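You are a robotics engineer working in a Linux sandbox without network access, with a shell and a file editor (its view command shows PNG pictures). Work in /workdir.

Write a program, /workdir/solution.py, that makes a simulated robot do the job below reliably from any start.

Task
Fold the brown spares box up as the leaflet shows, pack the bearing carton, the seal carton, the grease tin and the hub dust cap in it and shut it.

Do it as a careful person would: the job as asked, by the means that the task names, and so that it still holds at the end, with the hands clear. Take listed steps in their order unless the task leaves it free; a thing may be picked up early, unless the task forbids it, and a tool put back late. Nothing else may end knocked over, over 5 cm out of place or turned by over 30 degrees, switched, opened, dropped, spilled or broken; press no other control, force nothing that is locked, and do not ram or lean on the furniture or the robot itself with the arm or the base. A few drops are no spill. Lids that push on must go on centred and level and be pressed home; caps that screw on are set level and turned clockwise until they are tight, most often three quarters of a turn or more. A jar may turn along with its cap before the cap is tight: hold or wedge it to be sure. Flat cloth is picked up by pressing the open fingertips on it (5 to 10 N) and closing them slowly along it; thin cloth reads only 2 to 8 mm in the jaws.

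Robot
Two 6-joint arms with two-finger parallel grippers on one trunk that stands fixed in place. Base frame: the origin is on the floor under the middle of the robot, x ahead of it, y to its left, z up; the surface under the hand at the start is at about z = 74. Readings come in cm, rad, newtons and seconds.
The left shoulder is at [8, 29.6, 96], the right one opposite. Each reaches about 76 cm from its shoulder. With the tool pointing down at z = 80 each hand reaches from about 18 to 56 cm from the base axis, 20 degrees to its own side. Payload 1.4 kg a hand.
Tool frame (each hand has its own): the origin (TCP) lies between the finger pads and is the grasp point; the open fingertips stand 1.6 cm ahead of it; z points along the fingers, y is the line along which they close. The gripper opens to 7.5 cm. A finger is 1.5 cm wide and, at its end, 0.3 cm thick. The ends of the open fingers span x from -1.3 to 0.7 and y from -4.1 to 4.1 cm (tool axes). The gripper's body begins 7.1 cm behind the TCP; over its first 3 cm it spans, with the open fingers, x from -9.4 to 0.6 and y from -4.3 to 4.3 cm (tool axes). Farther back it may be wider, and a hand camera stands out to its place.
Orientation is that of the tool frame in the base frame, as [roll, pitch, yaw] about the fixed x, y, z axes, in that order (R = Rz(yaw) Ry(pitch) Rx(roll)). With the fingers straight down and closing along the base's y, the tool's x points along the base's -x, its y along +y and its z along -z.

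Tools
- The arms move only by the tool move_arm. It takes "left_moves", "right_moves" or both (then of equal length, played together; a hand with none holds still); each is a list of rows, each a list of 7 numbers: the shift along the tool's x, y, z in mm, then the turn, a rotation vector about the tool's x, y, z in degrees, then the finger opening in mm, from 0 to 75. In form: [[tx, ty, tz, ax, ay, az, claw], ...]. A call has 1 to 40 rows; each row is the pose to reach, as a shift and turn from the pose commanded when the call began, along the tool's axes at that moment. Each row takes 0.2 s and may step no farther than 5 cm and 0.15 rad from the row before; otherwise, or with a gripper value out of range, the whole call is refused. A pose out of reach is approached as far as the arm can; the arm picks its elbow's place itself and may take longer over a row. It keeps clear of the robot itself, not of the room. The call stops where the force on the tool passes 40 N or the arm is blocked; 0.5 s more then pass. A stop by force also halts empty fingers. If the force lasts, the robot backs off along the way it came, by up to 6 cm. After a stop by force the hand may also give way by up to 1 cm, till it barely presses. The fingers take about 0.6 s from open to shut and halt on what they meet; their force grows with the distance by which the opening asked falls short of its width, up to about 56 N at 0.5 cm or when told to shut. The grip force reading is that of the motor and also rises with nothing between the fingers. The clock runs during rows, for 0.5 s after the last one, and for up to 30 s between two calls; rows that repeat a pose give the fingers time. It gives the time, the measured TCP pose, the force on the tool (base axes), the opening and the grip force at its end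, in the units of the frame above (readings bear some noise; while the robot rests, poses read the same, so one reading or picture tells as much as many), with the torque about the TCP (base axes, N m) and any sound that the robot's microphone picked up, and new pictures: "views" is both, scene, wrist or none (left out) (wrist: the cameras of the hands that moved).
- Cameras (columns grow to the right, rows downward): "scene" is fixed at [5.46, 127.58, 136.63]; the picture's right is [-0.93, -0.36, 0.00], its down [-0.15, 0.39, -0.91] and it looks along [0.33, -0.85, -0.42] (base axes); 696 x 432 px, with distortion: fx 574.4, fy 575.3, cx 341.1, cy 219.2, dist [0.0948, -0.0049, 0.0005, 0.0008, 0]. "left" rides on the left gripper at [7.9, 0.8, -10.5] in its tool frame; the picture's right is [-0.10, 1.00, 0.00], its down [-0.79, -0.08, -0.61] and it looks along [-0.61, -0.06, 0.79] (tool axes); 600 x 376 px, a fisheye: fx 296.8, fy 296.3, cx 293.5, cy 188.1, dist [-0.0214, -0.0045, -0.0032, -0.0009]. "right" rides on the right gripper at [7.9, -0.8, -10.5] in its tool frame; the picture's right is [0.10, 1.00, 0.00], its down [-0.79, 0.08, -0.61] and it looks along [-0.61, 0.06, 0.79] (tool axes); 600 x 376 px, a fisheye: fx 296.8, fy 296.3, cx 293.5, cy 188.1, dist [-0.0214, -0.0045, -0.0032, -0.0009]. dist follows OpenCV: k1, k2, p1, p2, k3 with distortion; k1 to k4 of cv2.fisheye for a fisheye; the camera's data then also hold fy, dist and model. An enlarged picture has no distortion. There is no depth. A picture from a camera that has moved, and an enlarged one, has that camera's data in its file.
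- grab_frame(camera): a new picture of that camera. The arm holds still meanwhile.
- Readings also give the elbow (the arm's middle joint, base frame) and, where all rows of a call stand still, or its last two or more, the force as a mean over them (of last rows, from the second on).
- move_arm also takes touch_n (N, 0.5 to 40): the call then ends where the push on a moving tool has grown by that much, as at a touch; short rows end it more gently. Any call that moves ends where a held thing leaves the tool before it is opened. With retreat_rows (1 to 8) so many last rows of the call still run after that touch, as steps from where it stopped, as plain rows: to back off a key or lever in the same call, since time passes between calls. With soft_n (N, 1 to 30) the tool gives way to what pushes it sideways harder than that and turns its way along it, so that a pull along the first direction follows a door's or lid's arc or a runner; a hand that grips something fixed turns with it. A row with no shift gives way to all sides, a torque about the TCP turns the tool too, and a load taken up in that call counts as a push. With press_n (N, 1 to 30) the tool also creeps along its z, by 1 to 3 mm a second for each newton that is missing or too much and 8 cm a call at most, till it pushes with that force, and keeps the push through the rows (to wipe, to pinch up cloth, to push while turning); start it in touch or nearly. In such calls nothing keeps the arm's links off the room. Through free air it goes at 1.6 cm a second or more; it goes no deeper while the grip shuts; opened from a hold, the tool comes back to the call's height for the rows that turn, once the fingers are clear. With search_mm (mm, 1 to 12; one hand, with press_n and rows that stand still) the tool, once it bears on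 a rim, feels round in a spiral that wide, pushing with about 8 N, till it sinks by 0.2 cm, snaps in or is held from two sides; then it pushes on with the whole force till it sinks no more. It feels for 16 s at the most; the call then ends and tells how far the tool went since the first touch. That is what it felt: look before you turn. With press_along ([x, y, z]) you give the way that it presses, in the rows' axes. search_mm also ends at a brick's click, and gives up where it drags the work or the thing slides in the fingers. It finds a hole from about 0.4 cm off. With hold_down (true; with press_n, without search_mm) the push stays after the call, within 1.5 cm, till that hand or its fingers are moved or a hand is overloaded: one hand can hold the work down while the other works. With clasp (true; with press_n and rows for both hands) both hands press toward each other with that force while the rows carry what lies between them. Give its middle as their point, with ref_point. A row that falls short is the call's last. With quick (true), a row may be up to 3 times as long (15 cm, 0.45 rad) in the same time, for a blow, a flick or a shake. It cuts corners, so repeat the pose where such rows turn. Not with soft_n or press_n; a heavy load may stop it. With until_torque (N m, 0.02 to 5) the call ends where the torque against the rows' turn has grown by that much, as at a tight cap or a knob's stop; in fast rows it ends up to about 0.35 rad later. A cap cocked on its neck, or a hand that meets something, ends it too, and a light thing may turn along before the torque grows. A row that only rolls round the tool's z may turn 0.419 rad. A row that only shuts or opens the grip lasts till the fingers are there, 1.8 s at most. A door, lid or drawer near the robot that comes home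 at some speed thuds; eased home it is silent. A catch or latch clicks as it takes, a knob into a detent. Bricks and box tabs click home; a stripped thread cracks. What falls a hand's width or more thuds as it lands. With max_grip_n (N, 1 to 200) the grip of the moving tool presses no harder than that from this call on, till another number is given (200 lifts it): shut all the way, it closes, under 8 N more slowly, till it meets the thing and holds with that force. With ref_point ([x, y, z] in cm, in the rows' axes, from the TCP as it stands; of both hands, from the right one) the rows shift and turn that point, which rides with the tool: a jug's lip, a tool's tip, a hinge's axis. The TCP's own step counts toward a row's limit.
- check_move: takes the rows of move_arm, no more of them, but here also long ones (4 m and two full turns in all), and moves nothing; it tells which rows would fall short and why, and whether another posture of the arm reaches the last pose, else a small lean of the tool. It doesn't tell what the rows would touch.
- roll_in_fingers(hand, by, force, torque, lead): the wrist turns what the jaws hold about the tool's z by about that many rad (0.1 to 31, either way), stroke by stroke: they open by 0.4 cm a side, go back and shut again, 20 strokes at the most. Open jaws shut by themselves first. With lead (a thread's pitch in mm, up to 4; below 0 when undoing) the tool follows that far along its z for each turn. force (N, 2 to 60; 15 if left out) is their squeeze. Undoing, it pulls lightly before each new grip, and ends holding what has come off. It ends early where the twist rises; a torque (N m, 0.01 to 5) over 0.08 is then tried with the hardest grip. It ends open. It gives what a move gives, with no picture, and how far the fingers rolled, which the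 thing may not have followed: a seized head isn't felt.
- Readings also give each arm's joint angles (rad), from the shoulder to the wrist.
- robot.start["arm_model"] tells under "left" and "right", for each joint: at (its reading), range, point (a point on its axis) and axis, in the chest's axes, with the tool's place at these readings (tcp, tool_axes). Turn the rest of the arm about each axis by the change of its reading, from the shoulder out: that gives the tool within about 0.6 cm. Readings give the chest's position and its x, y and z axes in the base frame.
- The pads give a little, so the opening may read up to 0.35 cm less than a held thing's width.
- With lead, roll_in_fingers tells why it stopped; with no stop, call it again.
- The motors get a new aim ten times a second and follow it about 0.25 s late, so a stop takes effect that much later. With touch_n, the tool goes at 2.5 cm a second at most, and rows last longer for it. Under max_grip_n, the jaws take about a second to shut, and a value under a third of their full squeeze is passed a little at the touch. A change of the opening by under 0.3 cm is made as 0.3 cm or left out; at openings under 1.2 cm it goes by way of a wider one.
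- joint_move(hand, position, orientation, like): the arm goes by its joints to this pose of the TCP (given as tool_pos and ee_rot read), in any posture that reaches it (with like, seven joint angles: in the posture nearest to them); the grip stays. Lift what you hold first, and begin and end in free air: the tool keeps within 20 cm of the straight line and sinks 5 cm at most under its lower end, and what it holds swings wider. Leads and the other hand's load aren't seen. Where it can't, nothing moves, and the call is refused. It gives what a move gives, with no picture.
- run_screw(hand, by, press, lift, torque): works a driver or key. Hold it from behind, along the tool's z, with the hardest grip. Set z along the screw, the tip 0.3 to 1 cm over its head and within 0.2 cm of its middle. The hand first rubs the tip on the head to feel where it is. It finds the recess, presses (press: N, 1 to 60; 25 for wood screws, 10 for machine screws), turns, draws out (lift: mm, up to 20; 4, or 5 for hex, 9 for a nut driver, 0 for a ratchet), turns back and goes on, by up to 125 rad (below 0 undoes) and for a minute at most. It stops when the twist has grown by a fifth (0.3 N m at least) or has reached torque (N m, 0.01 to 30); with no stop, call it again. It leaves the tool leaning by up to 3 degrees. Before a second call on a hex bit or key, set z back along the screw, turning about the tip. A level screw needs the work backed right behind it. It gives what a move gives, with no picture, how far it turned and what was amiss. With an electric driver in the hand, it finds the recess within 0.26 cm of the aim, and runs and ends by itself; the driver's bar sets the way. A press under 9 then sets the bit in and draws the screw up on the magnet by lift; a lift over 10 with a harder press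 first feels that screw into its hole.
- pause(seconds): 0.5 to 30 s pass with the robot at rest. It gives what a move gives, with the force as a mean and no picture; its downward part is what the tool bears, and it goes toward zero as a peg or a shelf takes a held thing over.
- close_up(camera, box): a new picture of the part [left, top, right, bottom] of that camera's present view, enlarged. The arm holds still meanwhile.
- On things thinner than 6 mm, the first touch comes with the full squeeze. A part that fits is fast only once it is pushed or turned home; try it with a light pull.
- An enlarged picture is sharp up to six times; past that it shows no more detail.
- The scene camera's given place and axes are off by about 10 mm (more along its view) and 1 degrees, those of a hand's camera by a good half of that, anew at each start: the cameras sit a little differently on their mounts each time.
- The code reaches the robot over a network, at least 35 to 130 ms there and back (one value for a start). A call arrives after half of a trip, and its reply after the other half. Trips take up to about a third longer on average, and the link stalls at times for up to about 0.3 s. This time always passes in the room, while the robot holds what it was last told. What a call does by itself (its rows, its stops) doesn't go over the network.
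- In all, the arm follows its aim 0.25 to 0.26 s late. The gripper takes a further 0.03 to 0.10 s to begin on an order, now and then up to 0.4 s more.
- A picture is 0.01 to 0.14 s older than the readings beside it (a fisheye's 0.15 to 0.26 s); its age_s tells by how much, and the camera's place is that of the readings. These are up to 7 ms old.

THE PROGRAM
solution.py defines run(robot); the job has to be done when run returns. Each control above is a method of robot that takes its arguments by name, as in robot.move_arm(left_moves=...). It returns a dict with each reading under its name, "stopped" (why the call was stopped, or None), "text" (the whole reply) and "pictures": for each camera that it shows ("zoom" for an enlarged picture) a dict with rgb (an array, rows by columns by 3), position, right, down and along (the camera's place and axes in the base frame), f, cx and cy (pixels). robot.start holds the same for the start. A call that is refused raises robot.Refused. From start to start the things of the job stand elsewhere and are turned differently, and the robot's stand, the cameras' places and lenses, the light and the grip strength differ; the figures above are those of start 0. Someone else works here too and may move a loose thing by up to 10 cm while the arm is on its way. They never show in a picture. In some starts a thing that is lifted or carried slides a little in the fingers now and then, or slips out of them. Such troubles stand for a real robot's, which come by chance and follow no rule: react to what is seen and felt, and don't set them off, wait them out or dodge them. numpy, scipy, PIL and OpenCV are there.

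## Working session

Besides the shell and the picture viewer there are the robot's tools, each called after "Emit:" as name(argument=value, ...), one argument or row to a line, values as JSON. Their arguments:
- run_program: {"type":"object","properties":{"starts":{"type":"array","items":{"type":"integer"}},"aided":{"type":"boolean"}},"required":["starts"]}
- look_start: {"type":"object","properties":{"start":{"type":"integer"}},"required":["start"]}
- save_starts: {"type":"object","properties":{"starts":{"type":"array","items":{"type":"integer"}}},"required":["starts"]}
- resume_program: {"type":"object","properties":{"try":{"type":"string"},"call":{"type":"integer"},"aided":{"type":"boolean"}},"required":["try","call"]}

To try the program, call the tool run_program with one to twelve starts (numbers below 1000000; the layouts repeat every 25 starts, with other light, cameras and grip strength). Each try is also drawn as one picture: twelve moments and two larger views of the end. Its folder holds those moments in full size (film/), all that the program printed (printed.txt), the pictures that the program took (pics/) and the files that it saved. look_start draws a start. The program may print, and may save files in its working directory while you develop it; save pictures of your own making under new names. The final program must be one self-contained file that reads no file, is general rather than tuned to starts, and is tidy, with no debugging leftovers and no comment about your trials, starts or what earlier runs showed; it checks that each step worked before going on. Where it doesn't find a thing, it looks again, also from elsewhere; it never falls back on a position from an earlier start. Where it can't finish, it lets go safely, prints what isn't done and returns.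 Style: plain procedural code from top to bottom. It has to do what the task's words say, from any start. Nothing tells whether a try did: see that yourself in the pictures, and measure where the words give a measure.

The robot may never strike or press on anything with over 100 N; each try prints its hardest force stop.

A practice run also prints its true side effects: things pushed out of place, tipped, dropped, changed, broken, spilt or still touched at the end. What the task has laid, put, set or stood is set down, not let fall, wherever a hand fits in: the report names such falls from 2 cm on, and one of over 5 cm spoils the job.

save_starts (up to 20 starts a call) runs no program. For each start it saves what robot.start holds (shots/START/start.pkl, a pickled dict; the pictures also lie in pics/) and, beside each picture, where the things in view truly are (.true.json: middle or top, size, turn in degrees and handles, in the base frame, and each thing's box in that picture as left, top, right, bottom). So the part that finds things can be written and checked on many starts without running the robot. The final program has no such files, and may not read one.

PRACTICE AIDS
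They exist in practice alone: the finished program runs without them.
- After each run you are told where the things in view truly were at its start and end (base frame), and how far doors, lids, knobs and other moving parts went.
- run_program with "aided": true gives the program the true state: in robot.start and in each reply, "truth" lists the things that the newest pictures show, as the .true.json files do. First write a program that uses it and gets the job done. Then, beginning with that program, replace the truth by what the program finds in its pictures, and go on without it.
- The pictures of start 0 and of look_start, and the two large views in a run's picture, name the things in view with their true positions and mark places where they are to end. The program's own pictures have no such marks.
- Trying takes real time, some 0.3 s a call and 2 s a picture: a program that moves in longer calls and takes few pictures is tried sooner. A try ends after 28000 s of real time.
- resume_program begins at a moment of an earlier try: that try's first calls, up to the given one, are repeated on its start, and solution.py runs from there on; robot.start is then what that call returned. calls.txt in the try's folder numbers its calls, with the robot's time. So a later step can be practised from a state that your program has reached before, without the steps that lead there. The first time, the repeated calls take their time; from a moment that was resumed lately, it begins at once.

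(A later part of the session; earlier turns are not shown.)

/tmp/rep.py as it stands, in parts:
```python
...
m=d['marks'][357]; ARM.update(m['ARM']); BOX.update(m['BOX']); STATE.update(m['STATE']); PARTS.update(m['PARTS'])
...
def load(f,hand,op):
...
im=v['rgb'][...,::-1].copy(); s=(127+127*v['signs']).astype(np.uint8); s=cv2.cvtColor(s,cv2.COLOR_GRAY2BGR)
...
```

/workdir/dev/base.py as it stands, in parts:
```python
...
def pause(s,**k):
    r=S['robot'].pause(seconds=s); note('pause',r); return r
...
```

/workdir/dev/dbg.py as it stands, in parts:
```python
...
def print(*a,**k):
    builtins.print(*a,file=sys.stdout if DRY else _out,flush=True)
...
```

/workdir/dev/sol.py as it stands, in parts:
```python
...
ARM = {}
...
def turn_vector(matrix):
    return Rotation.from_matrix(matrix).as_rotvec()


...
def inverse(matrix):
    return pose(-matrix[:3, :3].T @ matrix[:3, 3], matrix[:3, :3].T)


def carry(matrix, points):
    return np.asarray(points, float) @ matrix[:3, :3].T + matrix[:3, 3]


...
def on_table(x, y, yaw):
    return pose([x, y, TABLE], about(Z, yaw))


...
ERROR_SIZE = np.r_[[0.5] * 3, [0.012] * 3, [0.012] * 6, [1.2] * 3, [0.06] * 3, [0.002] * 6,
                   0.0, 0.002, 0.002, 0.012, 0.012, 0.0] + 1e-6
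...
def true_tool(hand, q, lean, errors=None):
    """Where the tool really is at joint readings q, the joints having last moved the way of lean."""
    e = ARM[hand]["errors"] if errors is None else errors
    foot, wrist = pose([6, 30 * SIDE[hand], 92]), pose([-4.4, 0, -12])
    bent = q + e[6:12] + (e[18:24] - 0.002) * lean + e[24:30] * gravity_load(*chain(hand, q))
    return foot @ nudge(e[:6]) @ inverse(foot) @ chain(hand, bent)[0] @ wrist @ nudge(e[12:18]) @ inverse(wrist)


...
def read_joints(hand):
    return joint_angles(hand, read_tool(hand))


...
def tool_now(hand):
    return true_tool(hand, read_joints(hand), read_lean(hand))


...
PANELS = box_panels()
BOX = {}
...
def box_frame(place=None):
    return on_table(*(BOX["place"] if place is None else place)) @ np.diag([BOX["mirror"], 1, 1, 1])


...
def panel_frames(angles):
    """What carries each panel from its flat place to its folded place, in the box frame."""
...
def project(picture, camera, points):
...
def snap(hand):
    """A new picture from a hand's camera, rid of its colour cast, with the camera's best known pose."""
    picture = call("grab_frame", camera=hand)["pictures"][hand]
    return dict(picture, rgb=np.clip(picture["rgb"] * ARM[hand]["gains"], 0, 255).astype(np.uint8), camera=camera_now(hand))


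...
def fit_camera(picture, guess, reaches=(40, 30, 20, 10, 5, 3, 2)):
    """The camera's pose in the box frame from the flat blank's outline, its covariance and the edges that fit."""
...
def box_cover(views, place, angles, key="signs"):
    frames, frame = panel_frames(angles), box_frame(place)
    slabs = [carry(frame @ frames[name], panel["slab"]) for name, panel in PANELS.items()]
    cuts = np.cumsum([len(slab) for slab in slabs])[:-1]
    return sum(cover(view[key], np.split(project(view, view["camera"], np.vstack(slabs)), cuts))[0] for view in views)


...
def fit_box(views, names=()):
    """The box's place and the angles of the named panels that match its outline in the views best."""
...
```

```bash
cd /workdir && ls runs/085_start120520/pics | tr '\n' ' '; sed -i '/^for f in (.441_left/,$d' /tmp/rep.py; cat >> /tmp/rep.py <<'E'
import os
def one(f,op=6.4):
    v=load(f,'left',op); place,angles=fit_box([v]); print('   ',(place-BOX['place']).round(1),round(box_cover([v],place,angles)-box_cover([v],BOX['place'],angles)),'tip',carry(inverse(box_frame())@tool_now('left'),1.6*Z).round(1))
for f in ('405_left','416_left','424_left','433_left'): one(f)
P='/workdir/runs/085_start120520/pics/'
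for f in sorted(glob.glob(P+'*left.png')): one(os.path.basename(f)[:-4])
P='/workdir/runs/083_start120520/pics/'
for a,b in (('387_left','388_right'),('401_left','402_right'),('411_left','412_right'),('420_left','421_right'),('428_left','429_right')):
    print('  =>',fit_box([load(a,'left',4.5),load(b,'right',0)],('far lid wing',))[0] if a!='387_left' else '')
E
python3 /tmp/rep.py | tail -n +5
```

```text
418_scene.json 418_scene.png 419_left.json 419_left.png 405_left q [ 0.22  0.46  1.8   0.85  1.48 -0.54]
    [ 0.8 -0.1  0.5] 3528 tip [-9.5  0.5  8.9]
416_left q [ 0.4   1.23  0.54  1.18  1.42 -0.35]
    [ 2.6 -2.2  1.2] 7492 tip [-10.2  21.7   5.2]
424_left q [ 0.4   1.25  0.57  1.09  1.43 -0.34]
    [ 1.9 -2.6  3.7] 6948 tip [-10.7  23.1   3.7]
433_left q [ 0.4   1.25  0.56  1.09  1.43 -0.34]
    [ 2.7 -1.6  0.2] 8172 tip [-10.8  23.1   3.7]
419_left q [ 0.4   1.23  0.53  1.18  1.42 -0.35]
    [ 0.8 -0.8  0.9] 4952 tip [-10.3  21.9   5.4]
  => 
401_left q [ 0.58 -0.57  2.1   1.14  1.57  0.07]
402_right q [ 0.81  0.38  1.29  1.16  1.37 -0.48]
  => [  31.04481718   17.87155793 -134.        ]
411_left q [ 0.58 -0.57  2.1   1.14  1.58  0.07]
412_right q [ 0.81  0.38  1.28  1.17  1.37 -0.48]
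  => [  30.32353682   17.66448395 -134.        ]
420_left q [ 0.64 -0.6   2.26  0.98  1.63  0.11]
421_right q [ 0.81  0.37  1.31  1.15  1.36 -0.49]
  => [  30.28633576   17.76991678 -134.        ]
428_left q [ 0.65 -0.6   2.26  0.98  1.63  0.12]
429_right q [ 0.81  0.36  1.31  1.15  1.36 -0.49]
  => [  30.21440178   17.83938262 -134.        ]
```

```bash
cd /workdir && sed -i '/^import os/,$d' /tmp/rep.py; cat >> /tmp/rep.py <<'E'
tiles=[]
def one(f,op=6.4):
    v=load(f,'left',op); im=v['rgb'][...,::-1].copy(); fr=panel_frames(BOX['angles'])
    for n,p in PANELS.items():
        c=carry(box_frame()@fr[n],p['corners'])
        if carry(inverse(v['camera']),c)[:,2].min()>1: cv2.polylines(im,[np.clip(project(v,v['camera'],c),-3000,3000).astype(np.int32)],True,(0,255,0),1)
    cv2.putText(im,P[14:17]+' '+f,(10,30),0,1,(0,255,255),2); tiles.append(cv2.resize(im[:380],None,fx=.8,fy=.8))
one('416_left'); one('424_left')
P='/workdir/runs/085_start120520/pics/'; one('419_left')
P='/workdir/runs/084_start120520/pics/'; BOX['place']=m['BOX']['place']
for f in sorted(glob.glob(P+'*left.json')):
    if np.linalg.norm(np.subtract(json.load(open(f))['position'],[47.79,17.56,88.76]))<0.05: one(f.split('/')[-1][:-5])
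cv2.imwrite('/tmp/a.png',np.vstack([np.hstack(tiles[:2]),np.hstack(tiles[2:4])]))
print(np.round(ARM['left']['errors']/ERROR_SIZE,1))
E
python3 /tmp/rep.py | tail -n +5
```

```text
416_left q [ 0.4   1.23  0.54  1.18  1.42 -0.35]
424_left q [ 0.4   1.25  0.57  1.09  1.43 -0.34]
419_left q [ 0.4   1.23  0.53  1.18  1.42 -0.35]
406_left q [ 0.38  1.06  0.88  0.91  1.38 -0.36]
[ 0.9 -0.4 -0.   0.3 -1.4  0.5 -0.5 -0.1  1.3  4.5  0.5 -0.1 -0.2  0.
 -0.   0.   0.2  0.3 -1.  -0.2  0.6 -0.2 -0.5  0.3  0.   0.6  1.4  0.2
  0.3  0. ]
```

View /tmp/a.png

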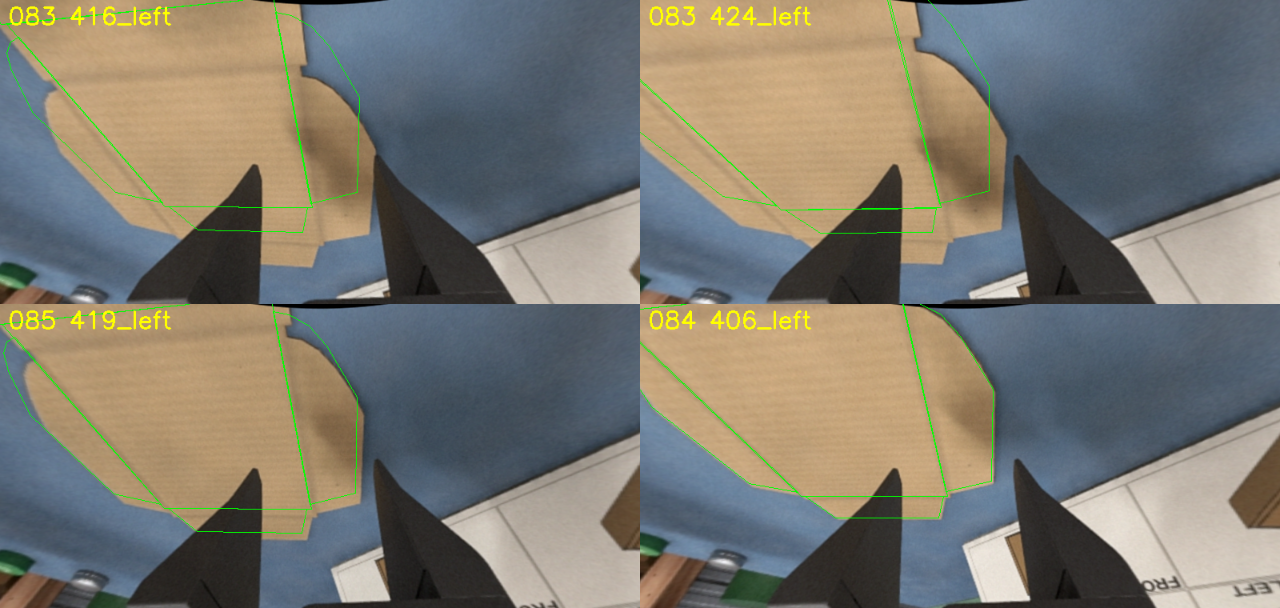

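```bash
cd /workdir && cat > solution.py <<'E'
import numpy as np, time
def run(robot):
    for i in range(8):
        r=robot.grab_frame(camera='left'); p=r['pictures']['left']; print(r.get('time_s'),p['position'],p['along'],p['age_s'])
        time.sleep(0.1 if i<5 else 1)
    r=robot.pause(seconds=2); print({k:r[k] for k in ('time_s','left_tool_pos','left_joint angles')})
E
```

```text
(no output)
```

Emit:
resume_program(
  try="083_start120520",
  call=362,
)

```text
start 120520: the program ran to its end; ended at 924 s after 9 calls; force stops 0; side effects: none; picture: runs/086_start120520/film.png
truly, at the start (base frame, cm): brown spares box middle [50.2, 10.2, 74.1], turned -169.0 degrees; bearing carton middle [26.2, 35.9, 75.0], turned -70.0 degrees; brown spares box inside top [50.2, 10.0, 74.3], turned -169.0 degrees; seal carton middle [55.9, 52.3, 74.9], turned -156.0 degrees; grease tin middle [24.4, -17.2, 75.1], turned 16.0 degrees; hub dust cap middle [46.5, -36.7, 75.1], turned -132.0 degrees; brown spares box right front ear middle [36.8, 19.6, 74.1], turned to -0.0 degrees (shut 90.0, open 0.0); brown spares box right back ear middle [41.3, -3.5, 74.1], turned to 0.0 degrees (shut 90.0, open 0.0); brown spares box right lid wing middle [44.5, -14.8, 74.1], turned to 0.0 degrees (shut 90.0, open 0.0); brown spares box wall top middle [47.4, 24.7, 74.1], turned to -0.0 degrees (shut 90.0, open 0.0); brown spares box inner wall middle [46.8, 27.6, 74.1], turned to -0.0 degrees (shut 90.0, open 0.0); brown spares box front wall middle [47.9, 21.8, 74.1], turned to -0.0 degrees (shut 90.0, open 0.0); brown spares box right side middle [39.0, 8.0, 74.1], turned to 0.0 degrees (shut 90.0, open 0.0); brown spares box back wall middle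 [52.4, -1.4, 74.1], turned to -0.0 degrees (shut 90.0, open 0.0); brown spares box lid middle [54.5, -12.5, 74.1], turned to 0.0 degrees (shut 90.0, open 0.0); brown spares box left front ear middle [59.0, 23.8, 74.1], turned to -0.0 degrees (shut 90.0, open 0.0)
truly, at the end (base frame, cm): brown spares box middle [31.8, 17.3, 74.2], turned -135.0 degrees; bearing carton middle [33.9, 45.2, 75.0], turned 30.0 degrees; brown spares box inside top [31.9, 17.2, 74.3], turned -135.0 degrees; seal carton middle [48.8, 49.3, 74.9], turned -155.0 degrees; grease tin middle [31.9, -44.2, 75.1], turned -63.0 degrees; hub dust cap middle [42.8, -42.6, 75.1], turned -141.0 degrees; brown spares box left lid wing middle [55.7, 8.0, 74.2], turned to 1.4 degrees (shut 90.0, open 0.0); brown spares box lid middle [48.2, 1.0, 74.1], turned to 0.2 degrees (shut 90.0, open 0.0); brown spares box left back ear middle [42.1, 15.2, 76.9], turned to 91.1 degrees (shut 90.0, open 0.0); brown spares box back wall middle [40.2, 9.0, 74.2], turned to -0.2 degrees (shut 90.0, open 0.0); brown spares box lid flap middle [55.9, -6.6, 74.2], turned to 0.2 degrees (shut 90.0, open 0.0); brown spares box right back ear middle [33.9, 7.1, 76.9], turned to 94.1 degrees (shut 90.0, open 0.0); brown spares box left side middle [37.9, 23.5, 76.8], turned to 89.2 degrees (shut 90.0, open 0.0); brown spares box right lid wing middle [41.2, -6.5, 74.2], turned to 0.3 degrees (shut 90.0, open 0.0); box leaflet middle [78.7, 14.1, 87.3], turned -90.0 degrees; brown spares box right side middle [25.7, 11.1, 76.8], turned to 89.2 degrees (shut 90.0, open 0.0)
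truly, parts that move: brown spares box right front ear turns from 90 (shut) to 0 (open) degrees: -0 at the start, -0 to -0 on the way, -0 at the end; brown spares box right back ear turns from 90 (shut) to 0 (open) degrees: 0 at the start, 0 to 94.1 on the way, 94.1 at the end; brown spares box right lid wing turns from 90 (shut) to 0 (open) degrees: 0 at the start, 0 to 0.3 on the way, 0.3 at the end; brown spares box wall top turns from 90 (shut) to 0 (open) degrees: -0 at the start, -0 to -0 on the way, -0 at the end; brown spares box inner wall turns from 90 (shut) to 0 (open) degrees: -0 at the start, -0 to -0 on the way, -0 at the end; brown spares box front wall turns from 90 (shut) to 0 (open) degrees: -0 at the start, -0 to -0 on the way, -0 at the end; brown spares box right side turns from 90 (shut) to 0 (open) degrees: 0 at the start, 0 to 89.2 on the way, 89.2 at the end; brown spares box back wall turns from 90 (shut) to 0 (open) degrees: -0 at the start, -0.2 to -0 on the way, -0.2 at the end
None [47.72 16.81 89.64] [ 0.4789 -0.6177 -0.6238] 0.209
None [47.72 16.81 89.63] [ 0.4788 -0.6177 -0.6239] 0.22
None [47.72 16.81 89.63] [ 0.4787 -0.6176 -0.624 ] 0.23
None [47.82 16.78 89.73] [ 0.4826 -0.6193 -0.6194] 0.208
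None [47.83 16.77 89.75] [ 0.4832 -0.6195 -0.6187] 0.209
None [47.83 16.77 89.75] [ 0.4832 -0.6195 -0.6188] 0.23
None [47.84 16.78 89.75] [ 0.4833 -0.6195 -0.6187] 0.211
None [47.84 16.78 89.75] [ 0.4834 -0.6195 -0.6186] 0.215
{'time_s': 923.6, 'left_tool_pos': [54.24, 8.69, 81.51], 'left_joint angles': [0.396, 1.229, 0.0, 0.539, 1.176, 1.415, -0.353]}
```

```bash
cd /workdir && python3 - <<'E'
import cv2,glob,numpy as np
fs=sorted(glob.glob('/workdir/runs/086_start120520/pics/*left.png'))
fs=['/workdir/runs/083_start120520/pics/416_left.png']+fs+['/workdir/runs/085_start120520/pics/419_left.png']
t=[]
for f in fs:
    im=cv2.imread(f)[0:300,100:450].copy(); cv2.line(im,(0,100),(350,100),(0,255,0)); cv2.putText(im,f[14:17]+f[-13:-9],(5,20),0,.6,(0,255,255),2); t.append(cv2.resize(im,None,fx=.7,fy=.7))
cv2.imwrite('/tmp/a.png',np.vstack([np.hstack(t[:5]),np.hstack(t[5:10])]))
E
```

```text
(no output)
```

View /tmp/a.png

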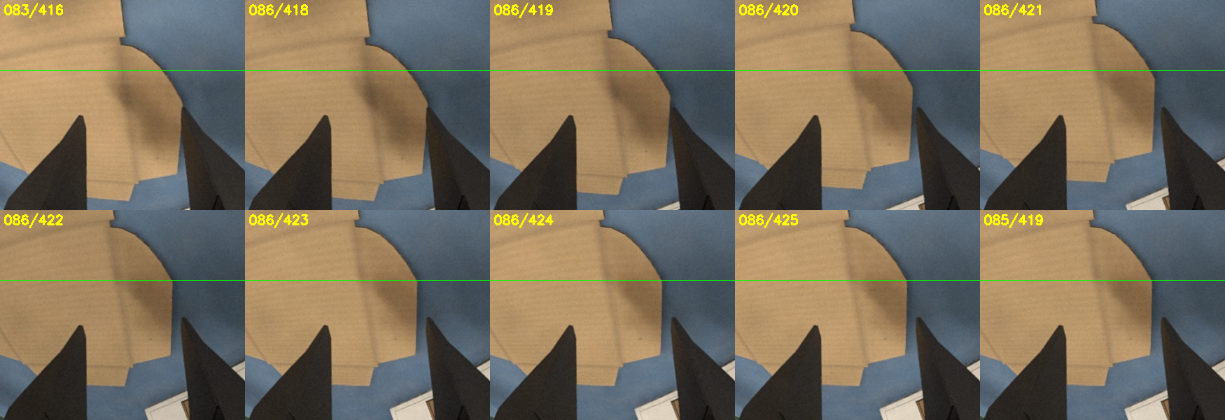

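```bash
cd /workdir && sed -i '/^tiles=\[\]/,$d' /tmp/rep.py; cat >> /tmp/rep.py <<'E'
def dev(f):
    load(f,'left',6.4); pic=snap('left'); F=on_table(*BOX['place'])
    cam,spread,edges=fit_camera(pic,inverse(F)@pic['camera'],(60,50,40,30,20,10,5,3,2)); cam=F@cam
    q=read_joints('left')
    def miss(dq):
        o=inverse(cam)@true_tool('left',q+dq,0)@ARM['left']['mount']; return np.r_[o[:3,3],20*turn_vector(o[:3,:3]),1.0*dq]
    r=least_squares(miss,np.zeros(6)); print('    edges',edges,'shift',(cam[:3,3]-pic['camera'][:3,3]).round(1),'dq',r.x.round(3))
dev('416_left'); dev('424_left'); dev('491_left')
P='/workdir/runs/086_start120520/pics/'
for f in ('420_left','425_left'): dev(f)
P='/workdir/runs/084_start120520/pics/'; BOX['place']=m['BOX']['place']; dev('406_left')
E
python3 /tmp/rep.py | tail -n +5; grep -n "check " src/*.py | cut -c1-220
```

```text
416_left q [ 0.4   1.23  0.54  1.18  1.42 -0.35]
    edges 80 shift [-2.1  0.7 -1.2] dq [ 0.002 -0.081  0.237 -0.087  0.003  0.009]
424_left q [ 0.4   1.25  0.57  1.09  1.43 -0.34]
    edges 86 shift [-1.7  0.7 -1.2] dq [ 0.    -0.058  0.183 -0.063 -0.002 -0.   ]
491_left q [ 0.4   1.3   0.53  1.13  1.43 -0.34]
    edges 76 shift [-1.8  0.7 -1. ] dq [ 0.002 -0.072  0.207 -0.076  0.002 -0.   ]
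420_left q [ 0.4   1.23  0.54  1.18  1.42 -0.35]
    edges 87 shift [-1.4  0.6 -0.7] dq [-0.001 -0.086  0.211 -0.092 -0.002 -0.002]
425_left q [ 0.4   1.23  0.53  1.18  1.42 -0.35]
    edges 90 shift [-1.2  0.5 -0.2] dq [-0.001 -0.115  0.232 -0.119 -0.001 -0.001]
406_left q [ 0.38  1.06  0.88  0.91  1.38 -0.36]
    edges 93 shift [-0.2  0.1 -0. ] dq [ 0.001 -0.017  0.031 -0.018 -0.002 -0.005]
src/c_find.py:139:    print(f"    check {hand} {np.round(place - BOX['place'], 1)} gain {gain:.0f}")  # dev
```

```bash
cd /workdir && cp dev/good_final_081.py solution.py && ls && ls dev && wc -l src/*
```

```text
__pycache__
dev
pics
runs
shots
solution.py
src
start0
L
__pycache__
ang
base.py
body_fit.py
body_fit2.py
build.sh
c_act_old.txt
calib0.py
calib1.py
cam.py
coll.py
colours.py
dbg.py
dry
e1.py
e10.py
e11.py
e12.py
e13.py
e14.py
e2.py
e20.py
e21.py
e22.py
e3.py
e4.py
e5.py
e6.py
e7.py
e8.py
e9.py
ed.py
f1.py
f2.py
final_074.py
fits.py
good_dev_063.py
good_final_064.py
good_final_074.py
good_final_081.py
kin.py
lint.py
maps.py
montage.py
o
p1.py
p2.py
p3.py
pinches.py
plan.py
reach.py
replay.py
replay2.py
s
seen.py
sight_test.py
sol.py
src_063
src_073
src_081
src_ctx6
survey_test.py
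t1.py
t2.py
t3.py
t4.py
t5.py
t6.py
t7.py
t8.py
tips.py
vk.py
z
zc
  454 src/a_arm.py
  364 src/b_see.py
  280 src/c_find.py
  475 src/d_fold.py
  324 src/e_run.py
 1897 total
```

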